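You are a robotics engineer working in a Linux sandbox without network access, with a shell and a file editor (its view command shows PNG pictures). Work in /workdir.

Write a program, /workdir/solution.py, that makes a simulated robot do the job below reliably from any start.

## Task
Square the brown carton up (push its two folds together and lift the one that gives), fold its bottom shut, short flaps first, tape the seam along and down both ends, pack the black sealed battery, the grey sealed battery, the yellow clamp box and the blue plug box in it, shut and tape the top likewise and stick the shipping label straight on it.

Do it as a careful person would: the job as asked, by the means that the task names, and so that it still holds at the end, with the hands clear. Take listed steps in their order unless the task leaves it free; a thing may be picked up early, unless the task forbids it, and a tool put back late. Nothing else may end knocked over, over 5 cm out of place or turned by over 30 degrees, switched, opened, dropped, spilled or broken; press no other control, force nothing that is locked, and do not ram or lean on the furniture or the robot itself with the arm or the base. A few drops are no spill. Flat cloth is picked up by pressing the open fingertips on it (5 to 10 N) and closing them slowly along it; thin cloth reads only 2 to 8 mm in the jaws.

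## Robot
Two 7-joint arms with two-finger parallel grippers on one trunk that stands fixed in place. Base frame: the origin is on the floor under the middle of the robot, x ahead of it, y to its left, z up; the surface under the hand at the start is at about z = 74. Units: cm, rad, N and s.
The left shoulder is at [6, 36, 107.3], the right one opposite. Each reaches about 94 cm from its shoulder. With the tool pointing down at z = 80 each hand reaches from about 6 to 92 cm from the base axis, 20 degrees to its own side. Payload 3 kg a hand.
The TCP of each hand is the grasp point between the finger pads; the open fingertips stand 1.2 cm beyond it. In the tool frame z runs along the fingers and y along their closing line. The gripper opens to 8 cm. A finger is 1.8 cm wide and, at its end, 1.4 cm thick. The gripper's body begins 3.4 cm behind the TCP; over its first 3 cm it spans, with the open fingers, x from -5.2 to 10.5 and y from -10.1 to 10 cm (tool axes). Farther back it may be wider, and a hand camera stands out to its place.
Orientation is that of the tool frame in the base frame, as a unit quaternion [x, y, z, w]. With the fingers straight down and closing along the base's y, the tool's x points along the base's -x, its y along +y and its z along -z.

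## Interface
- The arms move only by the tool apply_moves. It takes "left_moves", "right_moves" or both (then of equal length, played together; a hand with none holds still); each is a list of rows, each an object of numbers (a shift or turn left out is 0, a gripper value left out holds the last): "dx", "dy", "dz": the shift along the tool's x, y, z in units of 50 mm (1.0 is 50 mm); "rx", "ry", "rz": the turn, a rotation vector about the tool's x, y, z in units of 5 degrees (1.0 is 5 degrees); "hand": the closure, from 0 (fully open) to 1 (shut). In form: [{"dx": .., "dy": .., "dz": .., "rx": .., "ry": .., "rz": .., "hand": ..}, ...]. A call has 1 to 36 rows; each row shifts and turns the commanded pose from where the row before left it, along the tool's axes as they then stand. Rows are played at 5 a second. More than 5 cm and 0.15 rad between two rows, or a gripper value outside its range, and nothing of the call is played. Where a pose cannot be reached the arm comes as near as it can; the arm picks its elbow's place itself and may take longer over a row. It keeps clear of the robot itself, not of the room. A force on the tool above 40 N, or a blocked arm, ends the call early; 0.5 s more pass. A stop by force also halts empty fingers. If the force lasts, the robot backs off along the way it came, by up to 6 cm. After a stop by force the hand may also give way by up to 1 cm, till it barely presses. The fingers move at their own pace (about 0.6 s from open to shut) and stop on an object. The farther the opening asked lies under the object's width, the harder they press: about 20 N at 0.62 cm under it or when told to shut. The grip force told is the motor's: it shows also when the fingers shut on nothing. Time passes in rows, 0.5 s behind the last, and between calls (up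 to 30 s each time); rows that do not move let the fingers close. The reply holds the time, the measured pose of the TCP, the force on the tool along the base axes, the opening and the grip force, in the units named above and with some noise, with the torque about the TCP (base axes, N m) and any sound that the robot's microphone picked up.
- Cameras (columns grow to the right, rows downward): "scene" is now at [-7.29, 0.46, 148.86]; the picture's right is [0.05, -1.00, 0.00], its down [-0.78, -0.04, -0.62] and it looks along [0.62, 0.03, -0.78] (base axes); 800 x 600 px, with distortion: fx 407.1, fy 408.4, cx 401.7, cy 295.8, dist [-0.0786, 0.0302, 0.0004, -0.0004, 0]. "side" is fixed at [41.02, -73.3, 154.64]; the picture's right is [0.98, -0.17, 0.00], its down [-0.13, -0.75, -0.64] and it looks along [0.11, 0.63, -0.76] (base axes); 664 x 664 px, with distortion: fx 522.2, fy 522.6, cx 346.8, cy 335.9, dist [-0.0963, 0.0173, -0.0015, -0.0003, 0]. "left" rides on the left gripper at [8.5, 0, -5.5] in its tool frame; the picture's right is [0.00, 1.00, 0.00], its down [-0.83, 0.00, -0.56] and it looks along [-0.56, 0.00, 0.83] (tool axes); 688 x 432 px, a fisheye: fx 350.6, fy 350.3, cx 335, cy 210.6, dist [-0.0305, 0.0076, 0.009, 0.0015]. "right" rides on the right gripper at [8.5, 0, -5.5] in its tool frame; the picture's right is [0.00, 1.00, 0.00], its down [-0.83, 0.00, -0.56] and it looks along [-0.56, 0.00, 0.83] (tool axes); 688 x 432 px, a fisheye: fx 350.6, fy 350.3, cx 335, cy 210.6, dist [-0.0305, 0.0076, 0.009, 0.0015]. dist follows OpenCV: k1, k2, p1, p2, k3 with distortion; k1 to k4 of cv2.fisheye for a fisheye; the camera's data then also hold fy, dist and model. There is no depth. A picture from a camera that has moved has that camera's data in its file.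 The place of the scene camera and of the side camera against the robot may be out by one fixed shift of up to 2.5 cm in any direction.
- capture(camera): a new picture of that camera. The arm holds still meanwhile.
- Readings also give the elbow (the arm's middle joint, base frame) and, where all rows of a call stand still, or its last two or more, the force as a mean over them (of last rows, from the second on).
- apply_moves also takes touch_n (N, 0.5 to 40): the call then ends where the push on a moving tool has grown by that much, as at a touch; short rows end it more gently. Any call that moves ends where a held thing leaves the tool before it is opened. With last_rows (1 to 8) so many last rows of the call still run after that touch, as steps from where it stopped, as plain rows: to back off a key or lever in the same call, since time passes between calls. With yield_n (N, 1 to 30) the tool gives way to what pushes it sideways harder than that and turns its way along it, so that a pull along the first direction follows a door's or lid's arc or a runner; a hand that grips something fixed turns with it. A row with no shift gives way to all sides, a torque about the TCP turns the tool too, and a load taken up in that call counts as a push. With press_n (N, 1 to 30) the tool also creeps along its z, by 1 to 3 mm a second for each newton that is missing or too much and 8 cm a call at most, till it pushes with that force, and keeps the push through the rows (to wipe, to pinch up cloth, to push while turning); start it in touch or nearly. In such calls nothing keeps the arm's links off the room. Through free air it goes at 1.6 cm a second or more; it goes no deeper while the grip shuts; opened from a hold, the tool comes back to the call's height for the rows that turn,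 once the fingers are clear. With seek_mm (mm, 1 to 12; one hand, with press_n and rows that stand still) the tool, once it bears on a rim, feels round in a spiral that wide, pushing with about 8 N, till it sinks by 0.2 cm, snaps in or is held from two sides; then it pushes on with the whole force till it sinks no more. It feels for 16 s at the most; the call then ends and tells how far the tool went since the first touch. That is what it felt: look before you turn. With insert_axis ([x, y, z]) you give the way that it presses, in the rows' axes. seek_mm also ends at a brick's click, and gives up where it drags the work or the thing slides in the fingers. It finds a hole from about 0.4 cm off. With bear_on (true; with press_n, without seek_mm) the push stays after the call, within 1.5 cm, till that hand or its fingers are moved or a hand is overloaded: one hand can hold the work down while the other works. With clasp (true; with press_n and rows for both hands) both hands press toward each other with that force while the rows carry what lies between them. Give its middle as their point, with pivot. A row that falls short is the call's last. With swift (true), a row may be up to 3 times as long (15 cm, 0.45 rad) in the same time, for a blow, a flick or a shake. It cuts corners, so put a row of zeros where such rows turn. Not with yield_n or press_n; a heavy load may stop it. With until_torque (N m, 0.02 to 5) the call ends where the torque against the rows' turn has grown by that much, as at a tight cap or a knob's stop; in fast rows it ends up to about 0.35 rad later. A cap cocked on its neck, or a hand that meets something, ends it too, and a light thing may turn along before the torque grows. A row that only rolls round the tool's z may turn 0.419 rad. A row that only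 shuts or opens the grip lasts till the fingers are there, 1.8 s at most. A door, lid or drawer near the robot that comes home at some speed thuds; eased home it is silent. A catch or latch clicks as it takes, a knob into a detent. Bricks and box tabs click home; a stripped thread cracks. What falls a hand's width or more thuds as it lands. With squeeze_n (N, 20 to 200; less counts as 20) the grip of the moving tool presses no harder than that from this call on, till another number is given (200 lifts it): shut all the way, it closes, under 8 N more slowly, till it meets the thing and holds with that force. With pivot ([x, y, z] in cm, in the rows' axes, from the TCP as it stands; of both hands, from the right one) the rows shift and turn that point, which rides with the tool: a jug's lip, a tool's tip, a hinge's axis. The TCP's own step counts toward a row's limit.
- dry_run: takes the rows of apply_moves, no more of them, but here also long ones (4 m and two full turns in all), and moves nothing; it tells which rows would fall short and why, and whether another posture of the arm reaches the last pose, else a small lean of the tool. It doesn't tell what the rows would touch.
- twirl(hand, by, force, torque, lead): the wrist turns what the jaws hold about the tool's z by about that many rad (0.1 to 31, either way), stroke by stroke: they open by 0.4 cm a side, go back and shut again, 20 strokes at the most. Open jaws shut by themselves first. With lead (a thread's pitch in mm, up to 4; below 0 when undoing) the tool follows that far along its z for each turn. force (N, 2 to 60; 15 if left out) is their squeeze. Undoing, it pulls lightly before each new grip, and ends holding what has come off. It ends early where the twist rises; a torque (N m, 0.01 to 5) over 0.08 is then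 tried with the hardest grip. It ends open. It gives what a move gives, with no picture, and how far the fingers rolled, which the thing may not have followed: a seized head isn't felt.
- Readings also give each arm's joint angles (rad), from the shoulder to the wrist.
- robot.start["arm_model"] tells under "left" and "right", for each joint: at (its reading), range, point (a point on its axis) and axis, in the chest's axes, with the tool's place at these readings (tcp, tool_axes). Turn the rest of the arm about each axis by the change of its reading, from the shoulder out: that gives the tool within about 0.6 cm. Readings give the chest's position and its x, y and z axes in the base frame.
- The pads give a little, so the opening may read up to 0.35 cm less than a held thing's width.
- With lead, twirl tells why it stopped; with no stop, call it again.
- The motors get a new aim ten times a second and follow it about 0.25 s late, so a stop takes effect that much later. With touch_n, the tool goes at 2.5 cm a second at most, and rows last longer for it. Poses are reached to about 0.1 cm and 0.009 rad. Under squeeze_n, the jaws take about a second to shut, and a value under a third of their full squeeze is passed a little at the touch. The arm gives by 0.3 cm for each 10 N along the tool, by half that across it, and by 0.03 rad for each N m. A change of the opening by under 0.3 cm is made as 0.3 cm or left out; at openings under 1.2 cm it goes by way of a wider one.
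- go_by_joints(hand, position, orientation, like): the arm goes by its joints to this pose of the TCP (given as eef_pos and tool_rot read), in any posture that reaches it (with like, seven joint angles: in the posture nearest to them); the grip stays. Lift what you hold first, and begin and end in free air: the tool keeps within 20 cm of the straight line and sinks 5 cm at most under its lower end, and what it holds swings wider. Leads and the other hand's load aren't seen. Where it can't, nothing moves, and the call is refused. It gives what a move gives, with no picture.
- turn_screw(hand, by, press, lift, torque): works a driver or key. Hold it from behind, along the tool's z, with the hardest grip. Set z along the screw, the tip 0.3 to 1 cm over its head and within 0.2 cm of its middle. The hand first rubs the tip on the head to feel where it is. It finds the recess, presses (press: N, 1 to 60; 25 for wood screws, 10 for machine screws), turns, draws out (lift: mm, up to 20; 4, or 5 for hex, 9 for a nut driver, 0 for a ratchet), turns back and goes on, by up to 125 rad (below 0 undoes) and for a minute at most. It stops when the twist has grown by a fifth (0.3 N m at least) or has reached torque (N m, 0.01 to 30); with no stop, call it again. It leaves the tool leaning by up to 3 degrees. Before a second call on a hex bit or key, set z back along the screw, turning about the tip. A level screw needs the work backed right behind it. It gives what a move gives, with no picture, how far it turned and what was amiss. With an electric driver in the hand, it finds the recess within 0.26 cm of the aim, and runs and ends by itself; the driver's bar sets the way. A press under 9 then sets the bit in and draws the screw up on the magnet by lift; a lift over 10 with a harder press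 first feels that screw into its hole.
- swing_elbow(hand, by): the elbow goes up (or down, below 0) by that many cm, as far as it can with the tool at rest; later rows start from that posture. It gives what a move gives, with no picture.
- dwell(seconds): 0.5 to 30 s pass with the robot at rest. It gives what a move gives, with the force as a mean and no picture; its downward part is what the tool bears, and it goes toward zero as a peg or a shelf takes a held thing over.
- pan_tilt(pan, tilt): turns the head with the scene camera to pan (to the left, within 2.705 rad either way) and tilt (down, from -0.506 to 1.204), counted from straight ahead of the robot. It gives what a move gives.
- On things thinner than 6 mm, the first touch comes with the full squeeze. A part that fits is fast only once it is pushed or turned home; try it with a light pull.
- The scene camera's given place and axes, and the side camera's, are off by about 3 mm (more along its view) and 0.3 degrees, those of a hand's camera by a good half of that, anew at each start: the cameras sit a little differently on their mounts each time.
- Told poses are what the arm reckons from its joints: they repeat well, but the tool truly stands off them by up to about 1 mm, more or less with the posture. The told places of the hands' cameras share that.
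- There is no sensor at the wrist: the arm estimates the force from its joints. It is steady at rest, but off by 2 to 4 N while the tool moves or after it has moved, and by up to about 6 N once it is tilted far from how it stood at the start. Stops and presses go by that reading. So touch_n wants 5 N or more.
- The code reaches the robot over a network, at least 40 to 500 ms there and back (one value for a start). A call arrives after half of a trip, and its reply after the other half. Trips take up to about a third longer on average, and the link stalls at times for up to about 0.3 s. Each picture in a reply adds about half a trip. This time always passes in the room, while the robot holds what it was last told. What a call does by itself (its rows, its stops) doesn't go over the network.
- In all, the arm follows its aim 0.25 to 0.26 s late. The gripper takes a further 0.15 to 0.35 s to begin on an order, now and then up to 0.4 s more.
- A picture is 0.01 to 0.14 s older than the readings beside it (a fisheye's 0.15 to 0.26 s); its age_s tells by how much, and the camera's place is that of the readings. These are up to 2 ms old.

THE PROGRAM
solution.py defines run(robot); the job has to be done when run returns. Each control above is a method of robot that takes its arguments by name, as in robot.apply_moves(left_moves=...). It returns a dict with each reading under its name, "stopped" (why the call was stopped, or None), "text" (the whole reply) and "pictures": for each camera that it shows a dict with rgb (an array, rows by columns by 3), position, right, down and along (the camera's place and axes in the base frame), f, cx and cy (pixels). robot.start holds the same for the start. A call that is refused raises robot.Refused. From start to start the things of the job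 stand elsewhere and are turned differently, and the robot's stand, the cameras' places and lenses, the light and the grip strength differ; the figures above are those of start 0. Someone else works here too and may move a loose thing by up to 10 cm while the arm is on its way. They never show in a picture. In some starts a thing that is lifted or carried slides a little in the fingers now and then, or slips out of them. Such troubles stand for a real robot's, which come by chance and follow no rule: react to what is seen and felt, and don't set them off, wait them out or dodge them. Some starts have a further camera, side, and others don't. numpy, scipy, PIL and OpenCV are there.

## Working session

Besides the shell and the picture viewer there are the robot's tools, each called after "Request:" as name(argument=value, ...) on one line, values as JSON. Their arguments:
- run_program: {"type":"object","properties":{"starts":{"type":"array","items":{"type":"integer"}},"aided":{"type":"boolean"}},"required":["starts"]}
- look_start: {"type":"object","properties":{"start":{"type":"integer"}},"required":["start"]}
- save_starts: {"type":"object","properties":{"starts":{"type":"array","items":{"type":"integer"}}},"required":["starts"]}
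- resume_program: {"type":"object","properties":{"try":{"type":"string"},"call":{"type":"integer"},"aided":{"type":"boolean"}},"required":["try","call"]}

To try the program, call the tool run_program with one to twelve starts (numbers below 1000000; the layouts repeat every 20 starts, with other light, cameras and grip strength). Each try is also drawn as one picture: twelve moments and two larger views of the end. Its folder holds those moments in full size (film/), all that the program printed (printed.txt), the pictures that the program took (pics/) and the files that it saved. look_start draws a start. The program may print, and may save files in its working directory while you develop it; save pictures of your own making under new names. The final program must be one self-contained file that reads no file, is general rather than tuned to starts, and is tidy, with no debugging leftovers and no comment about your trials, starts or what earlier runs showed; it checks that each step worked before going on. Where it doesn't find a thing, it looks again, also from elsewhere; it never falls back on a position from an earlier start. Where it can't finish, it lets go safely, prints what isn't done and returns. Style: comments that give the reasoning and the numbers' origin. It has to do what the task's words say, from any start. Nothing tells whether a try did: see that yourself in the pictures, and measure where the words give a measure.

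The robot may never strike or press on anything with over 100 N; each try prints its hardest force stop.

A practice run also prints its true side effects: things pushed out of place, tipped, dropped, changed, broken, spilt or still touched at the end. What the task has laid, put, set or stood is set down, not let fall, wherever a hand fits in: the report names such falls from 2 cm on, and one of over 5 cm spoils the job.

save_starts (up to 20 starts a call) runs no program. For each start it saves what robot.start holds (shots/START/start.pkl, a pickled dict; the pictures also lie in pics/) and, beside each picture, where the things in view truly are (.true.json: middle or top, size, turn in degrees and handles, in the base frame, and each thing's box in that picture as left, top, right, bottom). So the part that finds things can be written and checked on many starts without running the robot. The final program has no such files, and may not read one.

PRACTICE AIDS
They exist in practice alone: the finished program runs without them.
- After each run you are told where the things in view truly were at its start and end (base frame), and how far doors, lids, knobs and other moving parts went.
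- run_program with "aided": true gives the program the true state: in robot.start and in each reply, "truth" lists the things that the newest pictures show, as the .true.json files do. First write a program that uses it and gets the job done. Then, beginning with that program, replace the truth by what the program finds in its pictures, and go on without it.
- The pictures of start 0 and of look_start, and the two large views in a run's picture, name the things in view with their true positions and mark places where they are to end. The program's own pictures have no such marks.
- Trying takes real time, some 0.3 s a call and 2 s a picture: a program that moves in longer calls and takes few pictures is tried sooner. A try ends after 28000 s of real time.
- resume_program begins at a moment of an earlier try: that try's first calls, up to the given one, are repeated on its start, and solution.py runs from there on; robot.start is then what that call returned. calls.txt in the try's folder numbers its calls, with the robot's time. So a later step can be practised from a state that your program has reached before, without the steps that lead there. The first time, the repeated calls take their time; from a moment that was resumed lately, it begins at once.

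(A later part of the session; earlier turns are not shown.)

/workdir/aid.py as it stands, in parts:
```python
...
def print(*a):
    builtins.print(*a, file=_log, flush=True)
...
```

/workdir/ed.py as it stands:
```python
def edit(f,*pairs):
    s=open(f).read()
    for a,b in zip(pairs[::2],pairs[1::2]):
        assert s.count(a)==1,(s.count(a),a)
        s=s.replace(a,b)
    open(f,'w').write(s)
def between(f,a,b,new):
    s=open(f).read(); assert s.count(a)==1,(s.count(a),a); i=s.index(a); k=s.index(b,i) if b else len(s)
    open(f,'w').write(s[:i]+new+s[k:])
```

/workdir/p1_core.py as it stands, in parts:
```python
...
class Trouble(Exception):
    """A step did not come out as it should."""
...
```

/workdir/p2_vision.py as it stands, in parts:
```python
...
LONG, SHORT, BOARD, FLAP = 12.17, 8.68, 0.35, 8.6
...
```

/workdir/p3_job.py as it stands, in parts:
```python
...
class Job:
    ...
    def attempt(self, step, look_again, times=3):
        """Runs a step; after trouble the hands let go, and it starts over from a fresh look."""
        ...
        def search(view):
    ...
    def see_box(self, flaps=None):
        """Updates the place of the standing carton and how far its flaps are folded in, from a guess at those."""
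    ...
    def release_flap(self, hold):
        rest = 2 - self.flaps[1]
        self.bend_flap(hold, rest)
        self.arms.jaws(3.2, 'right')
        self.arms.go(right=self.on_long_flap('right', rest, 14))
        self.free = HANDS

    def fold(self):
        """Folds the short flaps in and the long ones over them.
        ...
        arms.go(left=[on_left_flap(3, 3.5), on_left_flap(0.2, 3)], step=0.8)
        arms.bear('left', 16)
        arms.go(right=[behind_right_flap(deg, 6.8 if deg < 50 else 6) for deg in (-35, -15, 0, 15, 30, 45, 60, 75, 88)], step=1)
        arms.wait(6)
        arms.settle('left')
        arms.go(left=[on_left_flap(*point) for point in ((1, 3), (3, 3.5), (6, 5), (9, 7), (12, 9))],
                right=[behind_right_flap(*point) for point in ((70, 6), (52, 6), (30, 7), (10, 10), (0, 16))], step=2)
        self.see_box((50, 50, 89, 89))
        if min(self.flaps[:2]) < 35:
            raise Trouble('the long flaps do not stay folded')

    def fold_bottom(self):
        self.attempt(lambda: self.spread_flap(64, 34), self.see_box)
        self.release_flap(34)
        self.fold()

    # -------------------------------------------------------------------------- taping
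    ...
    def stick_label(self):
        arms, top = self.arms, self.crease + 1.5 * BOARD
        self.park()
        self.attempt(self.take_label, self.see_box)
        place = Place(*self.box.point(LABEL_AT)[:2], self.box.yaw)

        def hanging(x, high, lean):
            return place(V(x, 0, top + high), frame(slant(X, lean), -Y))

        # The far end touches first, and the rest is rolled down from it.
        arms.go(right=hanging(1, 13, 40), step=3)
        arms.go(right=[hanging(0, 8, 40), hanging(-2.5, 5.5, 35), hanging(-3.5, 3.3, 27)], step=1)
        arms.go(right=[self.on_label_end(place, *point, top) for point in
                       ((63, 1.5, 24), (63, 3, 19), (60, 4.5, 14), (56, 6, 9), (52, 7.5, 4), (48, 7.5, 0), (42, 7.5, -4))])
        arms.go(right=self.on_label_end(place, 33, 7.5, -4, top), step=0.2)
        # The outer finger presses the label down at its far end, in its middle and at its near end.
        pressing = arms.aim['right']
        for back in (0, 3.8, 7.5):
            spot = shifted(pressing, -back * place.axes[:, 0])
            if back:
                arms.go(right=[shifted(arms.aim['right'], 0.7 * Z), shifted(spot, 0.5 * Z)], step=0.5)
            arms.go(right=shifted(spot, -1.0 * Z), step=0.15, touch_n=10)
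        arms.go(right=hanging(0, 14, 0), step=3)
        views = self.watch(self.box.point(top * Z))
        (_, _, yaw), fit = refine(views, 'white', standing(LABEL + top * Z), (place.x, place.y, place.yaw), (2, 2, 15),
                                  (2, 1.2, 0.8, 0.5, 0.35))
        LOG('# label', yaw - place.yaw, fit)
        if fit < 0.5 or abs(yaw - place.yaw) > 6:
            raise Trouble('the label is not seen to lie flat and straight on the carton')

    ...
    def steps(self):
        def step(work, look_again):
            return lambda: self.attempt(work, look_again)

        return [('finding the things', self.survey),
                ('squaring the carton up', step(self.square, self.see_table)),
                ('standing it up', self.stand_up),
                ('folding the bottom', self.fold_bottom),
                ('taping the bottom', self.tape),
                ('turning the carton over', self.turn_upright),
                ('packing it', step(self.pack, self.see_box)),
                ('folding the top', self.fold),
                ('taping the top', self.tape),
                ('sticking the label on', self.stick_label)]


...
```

```bash
cd /workdir && sed -n '470,693p' p3_job.py
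```

```text
            self.arms.one(hand, self.flat(spots[hand] + 1.0 * Z, axes[hand]), step=0.3, touch_n=7)
            spots[hand][2] = min(self.arms.pose(hand)[0][2] - TABLE, 2.6) - 0.35
        self.arms.go(**{hand: [place(spots[hand], axes[hand]) for place in route] for hand in HANDS}, step=1.5, turn=3)
        self.arms.go(**{hand: shifted(self.arms.aim[hand], 3 * Z) for hand in HANDS}, step=1.5)
        self.flat = route[-1]

    def lay_out_flat(self):
        for _ in range(7):
            self.choose_station()
            route = self.drag_route()
            if self.clear_way(route):
                self.see_flat()
            elif self.flat.apart(self.start) < 1.5 and abs(wrap(self.flat.yaw + 90)) < 3:
                return
            else:
                self.drag(route)
                self.see_flat()
        raise Trouble('the flat carton could not be moved into place')

    # -------------------------------------------------------------------------- squaring

    def push_folds(self, angle):
        """The left fingers stop the lower fold, the right ones push the upper one and lift it.

        Folded card springs back by about 42 degrees if it has been held a while, and by far more
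        if not, so the walls are held at 135 degrees before they are let go at 90.
        """
        flat, arms = self.flat, self.arms

        def stop(lean, u=-12.5, high=0.12):
            return flat(V(u, 0, high + 1.8 * sin(lean)), frame(slant(X, lean), -X), TIP_AFT)

        def pusher(u, high, lean=12):
            return flat(V(u, 0, high), frame(slant(-X, lean), -X), TIP_FORE)

        def on_fold(deg, rise, squeeze):
            """Where the upper fold lies at that angle (the walls are 24 and 17 long between their creases)."""
            reach = V(24 + 17 * cos(deg), 0, 17 * sin(deg))
            u, _, high = rot(Y, -rise) @ (reach - squeeze * unit(reach))
            return pusher(u - 12.6, high + 0.48, 12 - 0.17 * max(0, deg - 40))

        if angle < 15:
            arms.travel(16, 6.4, left=stop(5, -13.4, 1.2), right=pusher(30.6, 2))
            arms.go(left=[stop(5, -13.4), stop(5, -12.3)], right=[pusher(30.4, 1.1), pusher(29.6, 1.1)], step=1)
            arms.go(right=[on_fold(*point) for point in ((2, 0, 0), (2, 0, 0.4), (4, 0.5, 0.7), (8, 1, 0.7), (14, 2, 0.6),
                                                         (22, 2, 0.4), (30, 2, 0.3))], step=0.5)
        else:
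            arms.travel(26, 6.4, left=stop(28, -15, 1.2), right=on_fold(angle - 5, 0, -3))
            arms.go(left=stop(28), right=on_fold(angle - 5, 0, -1), step=1)
        # The left hand leans away as its wall comes up.
        rest = [point for point in ((40, 1, 12), (50, 1, 20), (60, 1, 26), (70, 0.7, 28), (76, 0.4, 28), (81, 0, 28))
                if point[0] > angle]
        arms.go(left=[stop(lean if angle < 15 else 28) for _, _, lean in rest],
                right=[on_fold(deg, rise, 0) for deg, rise, _ in rest], step=1.5, turn=5)
        expected = arms.aim['right'][0][2]
        arms.bear('right', 10, rows=4)
        held = arms.aim['right']
        arms.go(left=[stop(28, -14, 1), stop(20, -30, 22)], step=3, turn=7)
        if held[0][2] < expected - 1.2:                     # the fingers found no carton under them
            return

        def arc(deg, lift):
            return shifted(held, flat.axes @ V(17 * (cos(deg) - cos(81)), 0, 17 * (sin(deg) - sin(81)) + lift))

        arms.go(right=[arc(deg, 0.15 * (deg > 100)) for deg in (*range(85, 131, 5), 132)], step=1.5)
        arms.wait(12)
        arms.go(right=[arc(deg, 0.25) for deg in range(130, 89, -5)] + [arc(90, 0.6), arc(90, 1.2), arc(90, 3)], step=1.5)

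    def square(self):
        for _ in range(4):
            if self.opened < 15:
                self.lay_out_flat()
            elif 80 < self.opened < 105:
                return
            self.push_folds(self.opened)
            self.see_lying()
        if not 80 < self.opened < 105:
            raise Trouble('the carton does not stay square')

    def see_lying(self):
        self.see_tube()
        if self.opened < 15:
            self.see_flat()

    def turn_over(self, place, look_again, half, wide, below, above, rolls, slopes):
        """Clasps the carton between the open fingertips and turns it about the y of `place()`.

        The walls are `half` from the middle; the carton reaches `wide` ahead and behind, and
        `below` and `above` the hands. The hands roll and slope from the first number to the second.
        """
        arms, whole = self.arms, rolls[1] - rolls[0]

        def hands(deg, off, lift):
            slope = slopes[0] + (slopes[1] - slopes[0]) * deg / whole
            high = wide * sin(deg) + max(below * cos(deg), -above * cos(deg)) + lift
            return {hand: place()(V(0, side * (half + off + 0.9 * abs(sin(slope))), high),
                                  rot(Y, rolls[0] + deg) @ frame(-side * Y, Z) @ rot(Y, -slope), TIP)
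                    for hand, side in SIDE.items()}

        def squeeze():
            return (arms.force('left') - arms.force('right')) @ place().axes[:, 1] / 2

        def clasp():
            self.park()
            arms.travel(32, 7.2, **hands(0, 5.5, 5))
            arms.go(**hands(0, 1.0, 0), step=2)
            free = squeeze()
            for off in (-0.4, -0.6, -0.8, -1.0):            # each arm gives 0.4 cm to 13 N
                arms.go(**hands(0, off, 0), step=0.4)
                if squeeze() - free > 8:
                    return off
            raise Trouble('the hands did not get hold of the carton')

        off = self.attempt(clasp, look_again)
        poses = [hands(deg, off, 1.3) for deg in range(0, whole + 1, 15)]
        arms.go(**{hand: [pose[hand] for pose in poses] for hand in HANDS}, step=2, turn=5)
        poses = [hands(whole, off, 0.1), hands(whole, 0.8, 0.1)]
        arms.go(**{hand: [pose[hand] for pose in poses] for hand in HANDS}, step=0.4)
        arms.go(**hands(whole, 5.5, 5), step=2)
        self.park()

    def stand_up(self):
        """A quarter turn brings the bottom's flaps, which point at the robot, to the top."""
        def look_again():
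            self.see_lying()
            self.square()

        self.turn_over(lambda: Place(self.flat.x, self.flat.y, self.flat.yaw + 90), look_again,
                       12.35, 13.6, 8.85, 8.85, (-20, 70), (15, 15))
        self.box, self.crease = Place(self.flat.x, self.flat.y, self.flat.yaw + 180), ON_FLAPS
        self.see_box(UPRIGHT)

    def turn_upright(self):
        self.turn_over(lambda: self.box, self.see_box, 8.85, 12.35, 11.2, 7.6, (-180, 0), (-30, 22))
        self.crease = ON_BOTTOM
        self.see_box(UPRIGHT)

    # -------------------------------------------------------------------------- folding

    def on_long_flap(self, hand, out=0, radius=6.9, box=None):
        """The pose that pinches that hand's long flap, which leans out by that angle.

        The hands take opposite ends, their cameras turned away from each other.
        """
        side = SIDE[hand]
        turn = rot(X, -side * out)
        return (box or self.box)(V(6 if side > 0 else -8, side * SHORT, self.crease + BOARD) + radius * turn @ Z,
                                 turn @ frame(-Z, side * X))

    def spread_flap(self, most, hold):
        """Carries the carton onto the station by both long flaps, which keeps it square. The right hand
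        then bends its flap outward to `most`, so that it stays out of the way, and holds it at `hold`."""
        arms, box, station = self.arms, self.box, self.station
        outs = {'left': 0, 'right': -self.flaps[1] if self.flaps[1] < -15 else 0}
        arms.travel(self.crease + 14, 4.5, **{hand: self.on_long_flap(hand, outs[hand], 12) for hand in HANDS})
        arms.go(**{hand: self.on_long_flap(hand, outs[hand]) for hand in HANDS}, step=1.5)
        arms.jaws(0, *HANDS, squeeze_n=60)
        if not all(0.1 < arms.gap(hand) < 0.8 for hand in HANDS):
            raise Trouble('the fingers missed a flap')
        turn = wrap(station.yaw - box.yaw)
        route = [Place(*(box.origin * (1 - t) + station.origin * t)[:2], box.yaw + turn * t) for t in np.linspace(0, 1, 7)]
        arms.go(**{hand: [shifted(self.on_long_flap(hand, outs[hand], box=place), 0.6 * Z) for place in route]
                   + [self.on_long_flap(hand, outs[hand], box=station)] for hand in HANDS}, step=2, turn=5)
        self.box, self.flaps = station, (0, SPRING_BACK - most, 0, 0)
        self.bend_flap(outs['right'], most)
        arms.wait(6)
        self.bend_flap(most, hold)
        self.free = ('left',)
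        arms.jaws(3.2, 'left')
        arms.go(left=self.on_long_flap('left', 0, 14))

    def bend_flap(self, start, end):
        self.arms.go(right=[self.on_long_flap('right', out) for out in np.linspace(start, end, 5)[1:]], step=1, turn=4)

    def release_flap(self, hold):
        rest = 2 - self.flaps[1]
        self.bend_flap(hold, rest)
        self.arms.jaws(3.2, 'right')
        self.arms.go(right=self.on_long_flap('right', rest, 14))
        self.free = HANDS

    def fold(self):
        """Folds the short flaps in and the long ones over them.

        The carton is light, so a flap is led by a fingertip on its edge: that push goes down into
        the table, where one against its face would tip the carton. Each is held a moment to set.
        """
        self.see_box()
        arms, box, short, long = self.arms, self.box, self.crease, self.crease + BOARD

        def short_edge(end, deg, radius=FLAP, dz=0):
            return box(V(end * (LONG - radius * sin(deg)), 0, short + radius * cos(deg) + dz), frame(slant(Y, 20), Y), TIP_AFT)

        def on_both_short(high, y=-2.8):
            return box(V(0, y, short + high), frame(slant(Y, 25), Y), TIP_AFT)

        def left_edge(deg, radius=FLAP, dz=-0.3):
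            return box(V(-9.5, SHORT - radius * sin(deg), long + radius * cos(deg) + dz),
                       frame(slant(heading(-35), 20), -heading(-35)), TIP_FORE)

        def on_left_flap(high, y):
            return box(V(-2, y, long + BOARD / 2 + high), frame(slant(-Y, 30), Y), TIP_FORE)

        def behind_right_flap(deg, radius):
            return box(V(4, radius * sin(deg) - SHORT - BOARD / 2 * cos(deg), long + radius * cos(deg) + BOARD / 2 * sin(deg)),
                       frame(slant(Y, 50), Y), TIP_FORE if deg < 40 else TIP_AFT)

        arms.travel(short + 16, 0, left=box(V(-4, 24, short + 18), rolled('left', 45)), right=short_edge(1, 0, 12))
        for end in (1, -1):
            arms.go(right=[short_edge(end, 0, 12), short_edge(end, 0, 9.3)], step=3)
            arms.go(right=[short_edge(end, deg, dz=-0.3) for deg in (0, 5, 10, 20, 30, 45, 60, 75, 90, 100, 108)], step=0.8)
            arms.wait(3)
            arms.go(right=[short_edge(end, *point) for point in ((90,), (70,), (50, 10), (30, 13))], step=1.5)
        # The open fingers hold both short flaps down until the left long one has come over them.
        arms.go(right=[on_both_short(12), on_both_short(5)], gap=OPEN, step=3)
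        arms.go(right=on_both_short(-0.2), step=1)
        arms.go(left=[left_edge(0, 13), left_edge(0, 9.5)], step=3)
        arms.go(left=[left_edge(deg) for deg in (0, 5, 10, 20, 30, 44)], step=0.8)
        out = min(-50, self.flaps[1] - 16)
        arms.go(right=[on_both_short(6, -4.8), on_both_short(14, -10.8), behind_right_flap(out, 14)], step=4)
        arms.jaws(2.4, 'right')
        arms.go(left=[left_edge(deg) for deg in (52, 60, 70, 80)] + [left_edge(89, 8.4, 0.1)],
                right=[behind_right_flap(out, radius) for radius in (14, 14, 14, 10, 7.2)], step=0.8)
        arms.wait(4)
```

```bash
cd /workdir && cat > e.py <<'EOF'
from ed import *
edit('p3_job.py', '''        self.see_box()
        arms, box, short, long = self.arms, self.box, self.crease, self.crease + BOARD
''','''        self.see_box()
        if min(self.flaps[:2]) > 35 and min(self.flaps[2:]) > 70:       # an earlier attempt got that far
            return
        if max(self.flaps[:2]) > 25:
            raise Trouble('a long flap is in the way of the short ones')
        arms, box, short, long = self.arms, self.box, self.crease, self.crease + BOARD
''',
'''        if min(self.flaps[:2]) < 35:
            raise Trouble('the long flaps do not stay folded')
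''','''        if min(self.flaps[:2]) < 35 or min(self.flaps[2:]) < 70:
            raise Trouble('the flaps do not stay folded')

    def shut(self):
        self.attempt(self.fold, self.park)
''',
'''        self.release_flap(34)
        self.fold()
''','''        self.release_flap(34)
        self.shut()
''',
"('folding the top', self.fold)", "('folding the top', self.shut)",
'''        if fit < 0.5 or abs(yaw - place.yaw) > 6:
''','''        if fit < 0.4 or abs(yaw - place.yaw) > 6:           # its outer edge is hard to tell from the light table behind it
''')
EOF
PYTHONPATH=. python3 e.py; grep -h "> see_box" runs/09[0-9]*/log.txt runs/120*/log.txt | python3 -c "
import sys,re,numpy as np
A=[]
for l in sys.stdin:
    m=re.search(r'array\(\[([^]]*)\]',l)
    if m: A.append([float(x) for x in m[1].split(',')])
A=np.array(A); F=A[(A[:,0]>35)&(A[:,0]<80)]; print(len(F),F.min(0),F.max(0)); U=A[A[:,0]<=35]; print(len(U),U.min(0),U.max(0))"; ./mk
```

```text
47 [52. 50. 89. 89.] [57. 58. 89. 89.]
96 [ -7. -58.  -4.  -2.] [5. 6. 5. 7.]
```

Request:
run_program(starts=[160,142,144,147,149,150,151,152,154,156,157,159], aided=true)

```text
start 160: the program ran to its end; ended at 1056 s after 410 calls; force stops 0; side effects: none; picture: runs/123_start160/film.png
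truly, at the start (base frame, cm): brown carton middle [43.2, -5.8, 74.2], turned -82.0 degrees; black sealed battery middle [40.6, 14.4, 76.9], turned 77.0 degrees; brown carton inside top [38.8, -6.5, 82.8], turned -82.0 degrees; grey sealed battery middle [58.9, 22.3, 76.9], turned -57.0 degrees; yellow clamp box middle [48.5, 32.6, 76.0], turned 30.0 degrees; blue plug box middle [66.3, 3.9, 76.2], turned 57.0 degrees; shipping label middle [72.8, -38.3, 81.5], turned -95.0 degrees; brown carton back top flap middle [55.0, -21.3, 75.2], turned to 0.0 degrees (shut 90.0, open 0.0); brown carton right top flap middle [55.1, -24.8, 74.5], turned to -0.0 degrees (shut 90.0, open 0.0); brown carton back wall middle [45.7, -22.7, 75.2], turned to 178.0 degrees (shut 90.0, open 0.0); brown carton right wall middle [46.2, -26.2, 74.5], turned to 2.0 degrees (shut 90.0, open 0.0); red tape gun middle [50.1, -49.4, 76.9], turned 31.0 degrees; brown carton right bottom flap middle [37.3, -27.4, 74.5], turned to -0.0 degrees (shut 90.0, open 0.0); brown carton back bottom flap middle [36.4, -24.0, 75.2], turned to 0.0 degrees (shut 90.0, open 0.0); brown carton left top flap middle [51.6, -1.1, 74.9], turned to 0.0 degrees (shut 90.0, open 0.0); label feeder middle [75.4, -38.5, 77.7], turned -95.0 degrees
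truly, at the end (base frame, cm): brown carton middle [51.7, 15.6, 79.2], turned -1.0 degrees; black sealed battery middle [46.3, 4.3, 77.6], turned 90.0 degrees; brown carton inside top [51.6, 6.9, 74.8], turned -1.0 degrees; grey sealed battery middle [52.6, 4.2, 77.2], turned -91.0 degrees; yellow clamp box middle [60.4, 4.1, 76.7], turned -91.0 degrees; blue plug box middle [41.9, 4.4, 77.0], turned 90.0 degrees; shipping label middle [52.0, 2.6, 84.5], turned -91.0 degrees; red tape gun middle [49.9, -50.0, 76.9], turned 30.0 degrees; brown carton front top flap middle [51.7, 11.3, 84.3], turned to 90.2 degrees (shut 90.0, open 0.0); brown carton left top flap middle [43.8, 7.0, 83.9], turned to 89.9 degrees (shut 90.0, open 0.0)
truly, parts that move: brown carton back top flap turns from 90 (shut) to 0 (open) degrees: 0 at the start, -71.4 to 90.3 on the way, 90.1 at the end; brown carton right top flap turns from 90 (shut) to 0 (open) degrees: -0 at the start, -0 to 113.7 on the way, 89.9 at the end; brown carton back wall turns from 90 (shut) to 0 (open) degrees: 178 at the start, 45.7 to 178 on the way, 90.5 at the end; brown carton right wall turns from 90 (shut) to 0 (open) degrees: 2 at the start, 2 to 134.3 on the way, 89.5 at the end; brown carton right bottom flap turns from 90 (shut) to 0 (open) degrees: -0 at the start, -0 to 116.2 on the way, 89.7 at the end; brown carton back bottom flap turns from 90 (shut) to 0 (open) degrees: 0 at the start, -63.4 to 90.3 on the way, 90 at the end; brown carton left top flap turns from 90 (shut) to 0 (open) degrees: 0 at the start, 0 to 113.7 on the way, 89.9 at the end; brown carton left wall turns from 90 (shut) to 0 (open) degrees: 2 at the start, 2 to 134.3 on the way, 89.5 at the end

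start 142: the program ran to its end; ended at 925 s after 409 calls; force stops 0; side effects: none; picture: runs/123_start142/film.png
truly, at the start (base frame, cm): brown carton middle [44.3, 8.2, 74.2], turned -74.0 degrees; black sealed battery middle [48.5, 29.0, 76.9], turned -165.0 degrees; brown carton inside top [40.0, 7.0, 82.8], turned -74.0 degrees; grey sealed battery middle [35.0, 41.9, 76.9], turned -62.0 degrees; yellow clamp box middle [44.9, 40.9, 76.0], turned 171.0 degrees; blue plug box middle [59.9, 32.0, 76.2], turned 115.0 degrees; shipping label middle [67.0, -28.1, 81.5], turned -86.0 degrees; brown carton back bottom flap middle [39.9, -10.7, 75.2], turned to 0.0 degrees (shut 90.0, open 0.0); brown carton back wall middle [48.9, -8.1, 75.2], turned to 178.0 degrees (shut 90.0, open 0.0); brown carton front bottom flap middle [35.3, 5.7, 74.2], turned to 0.0 degrees (shut 90.0, open 0.0); brown carton left bottom flap middle [34.7, 9.2, 74.9], turned to 0.0 degrees (shut 90.0, open 0.0); brown carton back top flap middle [57.9, -5.6, 75.2], turned to 0.0 degrees (shut 90.0, open 0.0); brown carton left wall middle [43.4, 11.6, 74.9], turned to 2.0 degrees (shut 90.0, open 0.0); brown carton front top flap middle [53.4, 10.8, 74.2], turned to 0.0 degrees (shut 90.0, open 0.0); brown carton left top flap middle [52.0, 14.0, 74.9], turned to 0.0 degrees (shut 90.0, open 0.0); red tape gun middle [45.0, -32.8, 76.9], turned 33.0 degrees
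truly, at the end (base frame, cm): brown carton middle [51.9, 15.4, 79.2], turned 0.0 degrees; black sealed battery middle [46.9, 3.7, 77.6], turned 91.0 degrees; brown carton inside top [51.9, 6.7, 74.8], turned 0.0 degrees; grey sealed battery middle [53.5, 3.8, 77.2], turned -90.0 degrees; yellow clamp box middle [61.3, 3.6, 76.7], turned 89.0 degrees; blue plug box middle [42.5, 3.9, 77.0], turned 91.0 degrees; shipping label middle [51.3, 2.3, 84.5], turned -91.0 degrees; red tape gun middle [44.5, -32.9, 76.9], turned 32.0 degrees; brown carton front top flap middle [51.9, 11.0, 84.3], turned to 90.2 degrees (shut 90.0, open 0.0); brown carton left top flap middle [44.2, 6.8, 83.9], turned to 89.9 degrees (shut 90.0, open 0.0)
truly, parts that move: brown carton back bottom flap turns from 90 (shut) to 0 (open) degrees: 0 at the start, -63.7 to 90.3 on the way, 90 at the end; brown carton back wall turns from 90 (shut) to 0 (open) degrees: 178 at the start, 45.7 to 178 on the way, 91.8 at the end; brown carton front bottom flap turns from 90 (shut) to 0 (open) degrees: 0 at the start, -0.7 to 90.3 on the way, 90 at the end; brown carton left bottom flap turns from 90 (shut) to 0 (open) degrees: 0 at the start, 0 to 114.7 on the way, 89.7 at the end; brown carton back top flap turns from 90 (shut) to 0 (open) degrees: 0 at the start, -71.3 to 90.3 on the way, 90.1 at the end; brown carton left wall turns from 90 (shut) to 0 (open) degrees: 2 at the start, 2 to 134.3 on the way, 88.2 at the end; brown carton front top flap turns from 90 (shut) to 0 (open) degrees: 0 at the start, -2.1 to 90.3 on the way, 90.2 at the end; brown carton left top flap turns from 90 (shut) to 0 (open) degrees: 0 at the start, 0 to 113.3 on the way, 89.9 at the end

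start 144: the program ran to its end; ended at 1273 s after 515 calls; force stops 0; side effects: none; picture: runs/123_start144/film.png
truly, at the start (base frame, cm): brown carton middle [53.6, 3.1, 74.2], turned -123.0 degrees; black sealed battery middle [34.7, 24.1, 76.9], turned 66.0 degrees; brown carton inside top [49.9, 5.5, 82.8], turned -123.0 degrees; grey sealed battery middle [55.6, 27.8, 76.9], turned 121.0 degrees; yellow clamp box middle [40.6, 38.6, 76.0], turned 85.0 degrees; blue plug box middle [68.1, 30.8, 76.2], turned 101.0 degrees; shipping label middle [65.6, -29.2, 81.5], turned -90.0 degrees; label feeder middle [68.2, -29.2, 77.7], turned -90.0 degrees; brown carton back top flap middle [52.4, -16.3, 75.2], turned to 0.0 degrees (shut 90.0, open 0.0); carton leaflet middle [87.9, -14.0, 87.3], turned -96.0 degrees; brown carton front top flap middle [61.5, -2.0, 74.2], turned to 0.0 degrees (shut 90.0, open 0.0); brown carton left top flap middle [63.1, 1.2, 74.9], turned to 0.0 degrees (shut 90.0, open 0.0); brown carton back wall middle [44.5, -11.2, 75.2], turned to 178.0 degrees (shut 90.0, open 0.0); brown carton left wall middle [55.5, 6.0, 74.9], turned to 2.0 degrees (shut 90.0, open 0.0); red tape gun middle [44.0, -41.4, 76.9], turned 34.0 degrees; brown carton back bottom flap middle [36.6, -6.2, 75.2], turned to 0.0 degrees (shut 90.0, open 0.0)
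truly, at the end (base frame, cm): brown carton middle [52.1, 15.4, 79.2], turned -1.0 degrees; black sealed battery middle [46.9, 4.0, 77.6], turned 90.0 degrees; brown carton inside top [52.1, 6.8, 74.8], turned -1.0 degrees; grey sealed battery middle [53.8, 3.9, 77.2], turned 90.0 degrees; yellow clamp box middle [61.4, 3.6, 76.7], turned 90.0 degrees; blue plug box middle [42.5, 4.0, 77.0], turned 90.0 degrees; shipping label middle [51.7, 2.6, 84.5], turned -90.0 degrees; red tape gun middle [43.7, -42.1, 76.9], turned 33.0 degrees; brown carton front top flap middle [52.1, 11.1, 84.3], turned to 90.2 degrees (shut 90.0, open 0.0); label feeder middle [68.2, -29.2, 77.7], turned -90.0 degrees; brown carton left top flap middle [44.3, 6.9, 83.9], turned to 89.9 degrees (shut 90.0, open 0.0)
truly, parts that move: brown carton back top flap turns from 90 (shut) to 0 (open) degrees: 0 at the start, -71.4 to 90.3 on the way, 90.1 at the end; brown carton front top flap turns from 90 (shut) to 0 (open) degrees: 0 at the start, -1.8 to 90.3 on the way, 90.2 at the end; brown carton left top flap turns from 90 (shut) to 0 (open) degrees: 0 at the start, -0.6 to 113.5 on the way, 89.9 at the end; brown carton back wall turns from 90 (shut) to 0 (open) degrees: 178 at the start, 45.5 to 178 on the way, 90.8 at the end; brown carton left wall turns from 90 (shut) to 0 (open) degrees: 2 at the start, 2 to 134.5 on the way, 89.2 at the end; brown carton back bottom flap turns from 90 (shut) to 0 (open) degrees: 0 at the start, -63.4 to 90.3 on the way, 90 at the end; brown carton left bottom flap turns from 90 (shut) to 0 (open) degrees: 0 at the start, 0 to 114.5 on the way, 89.7 at the end; brown carton front bottom flap turns from 90 (shut) to 0 (open) degrees: 0 at the start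, -0.1 to 90.3 on the way, 90 at the end

start 147: the program ran to its end; ended at 596 s after 214 calls; force stops 0; side effects: none; picture: runs/123_start147/film.png
truly, at the start (base frame, cm): brown carton middle [36.7, 10.8, 74.2], turned -91.0 degrees; black sealed battery middle [37.2, 28.5, 76.9], turned 174.0 degrees; brown carton inside top [32.2, 10.8, 82.8], turned -91.0 degrees; grey sealed battery middle [62.3, 24.0, 76.9], turned 141.0 degrees; yellow clamp box middle [60.2, -8.7, 76.0], turned 127.0 degrees; blue plug box middle [49.2, 41.7, 76.2], turned -10.0 degrees; shipping label middle [61.0, -37.5, 81.5], turned -94.0 degrees; brown carton back wall middle [36.5, -6.2, 75.2], turned to 178.0 degrees (shut 90.0, open 0.0); brown carton back top flap middle [45.8, -6.3, 75.2], turned to 0.0 degrees (shut 90.0, open 0.0); brown carton back bottom flap middle [27.1, -6.1, 75.2], turned to 0.0 degrees (shut 90.0, open 0.0); brown carton front top flap middle [46.1, 10.6, 74.2], turned to 0.0 degrees (shut 90.0, open 0.0); brown carton left wall middle [36.8, 14.3, 74.9], turned to 2.0 degrees (shut 90.0, open 0.0); brown carton left top flap middle [45.7, 14.2, 74.9], turned to 0.0 degrees (shut 90.0, open 0.0); brown carton front bottom flap middle [27.3, 10.9, 74.2], turned to 0.0 degrees (shut 90.0, open 0.0); brown carton left bottom flap middle [27.8, 14.4, 74.9], turned to 0.0 degrees (shut 90.0, open 0.0)
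truly, at the end (base frame, cm): brown carton middle [50.8, 21.6, 74.2], turned -90.0 degrees; black sealed battery middle [70.0, 43.0, 76.9], turned 90.0 degrees; brown carton inside top [46.3, 21.6, 82.8], turned -90.0 degrees; grey sealed battery middle [75.2, 27.0, 76.9], turned 180.0 degrees; yellow clamp box middle [61.0, 49.0, 76.0], turned 180.0 degrees; blue plug box middle [70.0, 32.9, 76.2], turned -90.0 degrees; shipping label middle [61.0, -37.5, 81.5], turned -94.0 degrees; red tape gun middle [39.4, -45.4, 76.9], turned 33.0 degrees; brown carton left bottom flap middle [41.8, 26.1, 78.4], turned to 0.1 degrees (shut 90.0, open 0.0); brown carton left wall middle [50.8, 26.1, 78.4], turned to 26.7 degrees (shut 90.0, open 0.0); label feeder middle [63.6, -37.7, 77.7], turned -94.0 degrees; brown carton left top flap middle [59.8, 26.0, 78.3], turned to 0.2 degrees (shut 90.0, open 0.0); brown carton front bottom flap middle [41.4, 21.6, 74.2], turned to 0.1 degrees (shut 90.0, open 0.0)
truly, parts that move: brown carton back wall turns from 90 (shut) to 0 (open) degrees: 178 at the start, 97.3 to 178 on the way, 153.3 at the end; brown carton back top flap turns from 90 (shut) to 0 (open) degrees: 0 at the start, 0 to 0.1 on the way, 0.1 at the end; brown carton back bottom flap turns from 90 (shut) to 0 (open) degrees: 0 at the start, 0 to 0 on the way, 0 at the end; brown carton front top flap turns from 90 (shut) to 0 (open) degrees: 0 at the start, 0 to 0.1 on the way, 0.1 at the end; brown carton left wall turns from 90 (shut) to 0 (open) degrees: 2 at the start, 2 to 82.7 on the way, 26.7 at the end; brown carton left top flap turns from 90 (shut) to 0 (open) degrees: 0 at the start, 0 to 0.2 on the way, 0.2 at the end; brown carton front bottom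 flap turns from 90 (shut) to 0 (open) degrees: 0 at the start, 0 to 0.1 on the way, 0.1 at the end; brown carton left bottom flap turns from 90 (shut) to 0 (open) degrees: 0 at the start, 0 to 0.1 on the way, 0.1 at the end
Stopped: the carton does not stay square. Not done: squaring the carton up, standing it up, folding the bottom, taping the bottom, turning the carton over, packing it, folding the top, taping the top, sticking the label on.

start 149: the program ran to its end; ended at 1130 s after 449 calls; force stops 0; side effects: none; picture: runs/123_start149/film.png
truly, at the start (base frame, cm): brown carton middle [44.5, 19.1, 74.2], turned -46.0 degrees; black sealed battery middle [51.8, 37.5, 76.9], turned 144.0 degrees; brown carton inside top [41.3, 16.0, 82.8], turned -46.0 degrees; grey sealed battery middle [60.7, 40.3, 76.9], turned -100.0 degrees; yellow clamp box middle [55.1, 53.7, 76.0], turned 160.0 degrees; blue plug box middle [36.1, 44.1, 76.2], turned -127.0 degrees; shipping label middle [62.4, -23.1, 81.5], turned -90.0 degrees; brown carton back bottom flap middle [49.6, 0.3, 75.2], turned to 0.0 degrees (shut 90.0, open 0.0); brown carton right bottom flap middle [52.3, -1.9, 74.5], turned to -0.0 degrees (shut 90.0, open 0.0); brown carton back wall middle [56.3, 6.8, 75.2], turned to 178.0 degrees (shut 90.0, open 0.0); brown carton right wall middle [58.8, 4.3, 74.5], turned to 2.0 degrees (shut 90.0, open 0.0); brown carton front bottom flap middle [37.8, 12.6, 74.2], turned to 0.0 degrees (shut 90.0, open 0.0); brown carton back top flap middle [63.1, 13.3, 75.2], turned to 0.0 degrees (shut 90.0, open 0.0); brown carton left bottom flap middle [35.6, 15.4, 74.9], turned to 0.0 degrees (shut 90.0, open 0.0); brown carton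 right top flap middle [65.2, 10.5, 74.5], turned to -0.0 degrees (shut 90.0, open 0.0); brown carton left wall middle [42.1, 21.6, 74.9], turned to 2.0 degrees (shut 90.0, open 0.0)
truly, at the end (base frame, cm): brown carton middle [52.0, 17.5, 79.2], turned 1.0 degrees; black sealed battery middle [47.1, 6.0, 77.6], turned 91.0 degrees; brown carton inside top [52.1, 8.8, 74.8], turned 1.0 degrees; grey sealed battery middle [53.6, 6.2, 77.2], turned -89.0 degrees; yellow clamp box middle [61.7, 5.9, 76.7], turned 91.0 degrees; blue plug box middle [42.6, 5.8, 77.0], turned -89.0 degrees; shipping label middle [52.1, 4.5, 84.5], turned -89.0 degrees; red tape gun middle [39.5, -33.4, 76.9], turned 33.0 degrees; brown carton front top flap middle [52.1, 13.2, 84.3], turned to 90.2 degrees (shut 90.0, open 0.0); brown carton left top flap middle [44.3, 8.7, 83.9], turned to 89.9 degrees (shut 90.0, open 0.0); label feeder middle [64.9, -23.1, 77.7], turned -90.0 degrees
truly, parts that move: brown carton back bottom flap turns from 90 (shut) to 0 (open) degrees: 0 at the start, -63.2 to 90.3 on the way, 90 at the end; brown carton right bottom flap turns from 90 (shut) to 0 (open) degrees: -0 at the start, -0.1 to 115.8 on the way, 89.7 at the end; brown carton back wall turns from 90 (shut) to 0 (open) degrees: 178 at the start, 45.3 to 178 on the way, 90.1 at the end; brown carton right wall turns from 90 (shut) to 0 (open) degrees: 2 at the start, 2 to 134.7 on the way, 89.9 at the end; brown carton front bottom flap turns from 90 (shut) to 0 (open) degrees: 0 at the start, -0.4 to 90.3 on the way, 90 at the end; brown carton back top flap turns from 90 (shut) to 0 (open) degrees: 0 at the start, -71.5 to 90.3 on the way, 90.1 at the end; brown carton left bottom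 flap turns from 90 (shut) to 0 (open) degrees: 0 at the start, 0 to 113.1 on the way, 89.7 at the end; brown carton right top flap turns from 90 (shut) to 0 (open) degrees: -0 at the start, -0 to 114.5 on the way, 89.9 at the end

start 150: the program ran to its end; ended at 1006 s after 422 calls; force stops 0; side effects: none; picture: runs/123_start150/film.png
truly, at the start (base frame, cm): brown carton middle [54.7, -9.1, 74.2], turned -102.0 degrees; black sealed battery middle [80.1, -1.5, 76.9], turned -48.0 degrees; brown carton inside top [50.3, -8.2, 82.8], turned -102.0 degrees; grey sealed battery middle [52.9, 14.6, 76.9], turned 143.0 degrees; yellow clamp box middle [45.4, 30.9, 76.0], turned 62.0 degrees; blue plug box middle [58.5, 35.5, 76.2], turned 30.0 degrees; shipping label middle [77.0, -44.8, 81.5], turned -89.0 degrees; brown carton back wall middle [51.3, -25.8, 75.2], turned to 178.0 degrees (shut 90.0, open 0.0); brown carton back top flap middle [60.4, -27.7, 75.2], turned to 0.0 degrees (shut 90.0, open 0.0); brown carton back bottom flap middle [42.1, -23.9, 75.2], turned to 0.0 degrees (shut 90.0, open 0.0); brown carton right bottom flap middle [41.7, -27.4, 74.5], turned to -0.0 degrees (shut 90.0, open 0.0); red tape gun middle [54.9, -52.7, 76.9], turned 32.0 degrees; brown carton front top flap middle [63.9, -11.0, 74.2], turned to 0.0 degrees (shut 90.0, open 0.0); brown carton left wall middle [55.4, -5.7, 74.9], turned to 2.0 degrees (shut 90.0, open 0.0); brown carton left top flap middle [64.2, -7.5, 74.9], turned to 0.0 degrees (shut 90.0, open 0.0); brown carton front bottom flap middle [45.5, -7.2, 74.2], turned to 0.0 degrees (shut 90.0, open 0.0)
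truly, at the end (base frame, cm): brown carton middle [51.8, 15.4, 79.2], turned 0.0 degrees; black sealed battery middle [46.7, 4.0, 77.6], turned -89.0 degrees; brown carton inside top [51.8, 6.8, 74.8], turned 0.0 degrees; grey sealed battery middle [53.3, 3.9, 77.2], turned 90.0 degrees; yellow clamp box middle [61.3, 3.8, 76.7], turned 90.0 degrees; blue plug box middle [42.3, 4.0, 77.0], turned -89.0 degrees; shipping label middle [52.4, 2.3, 84.5], turned -90.0 degrees; red tape gun middle [54.6, -53.4, 76.9], turned 31.0 degrees; brown carton front top flap middle [51.8, 11.1, 84.3], turned to 90.2 degrees (shut 90.0, open 0.0); brown carton left top flap middle [44.1, 6.8, 83.9], turned to 89.9 degrees (shut 90.0, open 0.0)
truly, parts that move: brown carton back wall turns from 90 (shut) to 0 (open) degrees: 178 at the start, 45.8 to 178 on the way, 90.9 at the end; brown carton back top flap turns from 90 (shut) to 0 (open) degrees: 0 at the start, -71.3 to 90.3 on the way, 90.1 at the end; brown carton back bottom flap turns from 90 (shut) to 0 (open) degrees: 0 at the start, -63.6 to 90.3 on the way, 90 at the end; brown carton right bottom flap turns from 90 (shut) to 0 (open) degrees: -0 at the start, -0 to 115.6 on the way, 89.7 at the end; brown carton front top flap turns from 90 (shut) to 0 (open) degrees: 0 at the start, -2.6 to 90.3 on the way, 90.2 at the end; brown carton left wall turns from 90 (shut) to 0 (open) degrees: 2 at the start, 2 to 134.2 on the way, 89.1 at the end; brown carton left top flap turns from 90 (shut) to 0 (open) degrees: 0 at the start, 0 to 113.6 on the way, 89.9 at the end; brown carton front bottom flap turns from 90 (shut) to 0 (open) degrees: 0 at the start, -0.2 to 90.3 on the way, 90 at the end

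start 151: the program ran to its end; ended at 493 s after 192 calls; force stops 2, the hardest at 47 N; side effects: none; picture: runs/123_start151/film.png
truly, at the start (base frame, cm): brown carton middle [43.7, 6.8, 74.2], turned -93.0 degrees; black sealed battery middle [67.1, 30.3, 76.9], turned 137.0 degrees; brown carton inside top [39.2, 7.0, 82.8], turned -93.0 degrees; grey sealed battery middle [50.6, 23.6, 76.9], turned -164.0 degrees; yellow clamp box middle [66.5, 14.9, 76.0], turned -17.0 degrees; blue plug box middle [42.3, 37.5, 76.2], turned 81.0 degrees; shipping label middle [62.0, -25.7, 81.5], turned -76.0 degrees; brown carton back top flap middle [52.3, -10.6, 75.2], turned to 0.0 degrees (shut 90.0, open 0.0); brown carton back wall middle [42.9, -10.2, 75.2], turned to 178.0 degrees (shut 90.0, open 0.0); brown carton front top flap middle [53.1, 6.4, 74.2], turned to 0.0 degrees (shut 90.0, open 0.0); brown carton back bottom flap middle [33.6, -9.8, 75.2], turned to 0.0 degrees (shut 90.0, open 0.0); brown carton left top flap middle [52.8, 9.9, 74.9], turned to 0.0 degrees (shut 90.0, open 0.0); brown carton left wall middle [43.9, 10.3, 74.9], turned to 2.0 degrees (shut 90.0, open 0.0); brown carton front bottom flap middle [34.3, 7.2, 74.2], turned to 0.0 degrees (shut 90.0, open 0.0); brown carton left bottom flap middle [34.9, 10.7, 74.9], turned to 0.0 degrees (shut 90.0, open 0.0); label feeder middle [64.5, -25.1, 77.7], turned -76.0 degrees
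truly, at the end (base frame, cm): brown carton middle [53.5, 15.8, 87.6], turned 175.0 degrees; black sealed battery middle [73.1, 31.2, 76.9], turned 90.0 degrees; brown carton inside top [52.6, 7.2, 92.1], turned 175.0 degrees; grey sealed battery middle [69.0, 51.3, 76.9], turned 90.0 degrees; yellow clamp box middle [57.8, 53.9, 76.0], turned 0.0 degrees; blue plug box middle [71.1, 41.2, 76.2], turned 90.0 degrees; shipping label middle [62.0, -25.7, 81.5], turned -76.0 degrees; brown carton front bottom flap middle [53.4, 14.8, 96.9], turned to 13.9 degrees (shut 90.0, open 0.0); red tape gun middle [39.5, -35.6, 76.9], turned 35.0 degrees; brown carton right bottom flap middle [44.7, 8.0, 93.1], turned to 79.5 degrees (shut 90.0, open 0.0); brown carton right wall middle [40.5, 8.3, 87.6], turned to 89.8 degrees (shut 90.0, open 0.0); brown carton back bottom flap middle [51.6, -3.9, 96.3], turned to -34.2 degrees (shut 90.0, open 0.0); brown carton front top flap middle [53.5, 15.8, 78.3], turned to 0.3 degrees (shut 90.0, open 0.0); label feeder middle [64.5, -25.1, 77.7], turned -76.0 degrees; brown carton left bottom flap middle [60.5, 6.4, 93.1], turned to 80.3 degrees (shut 90.0, open 0.0)
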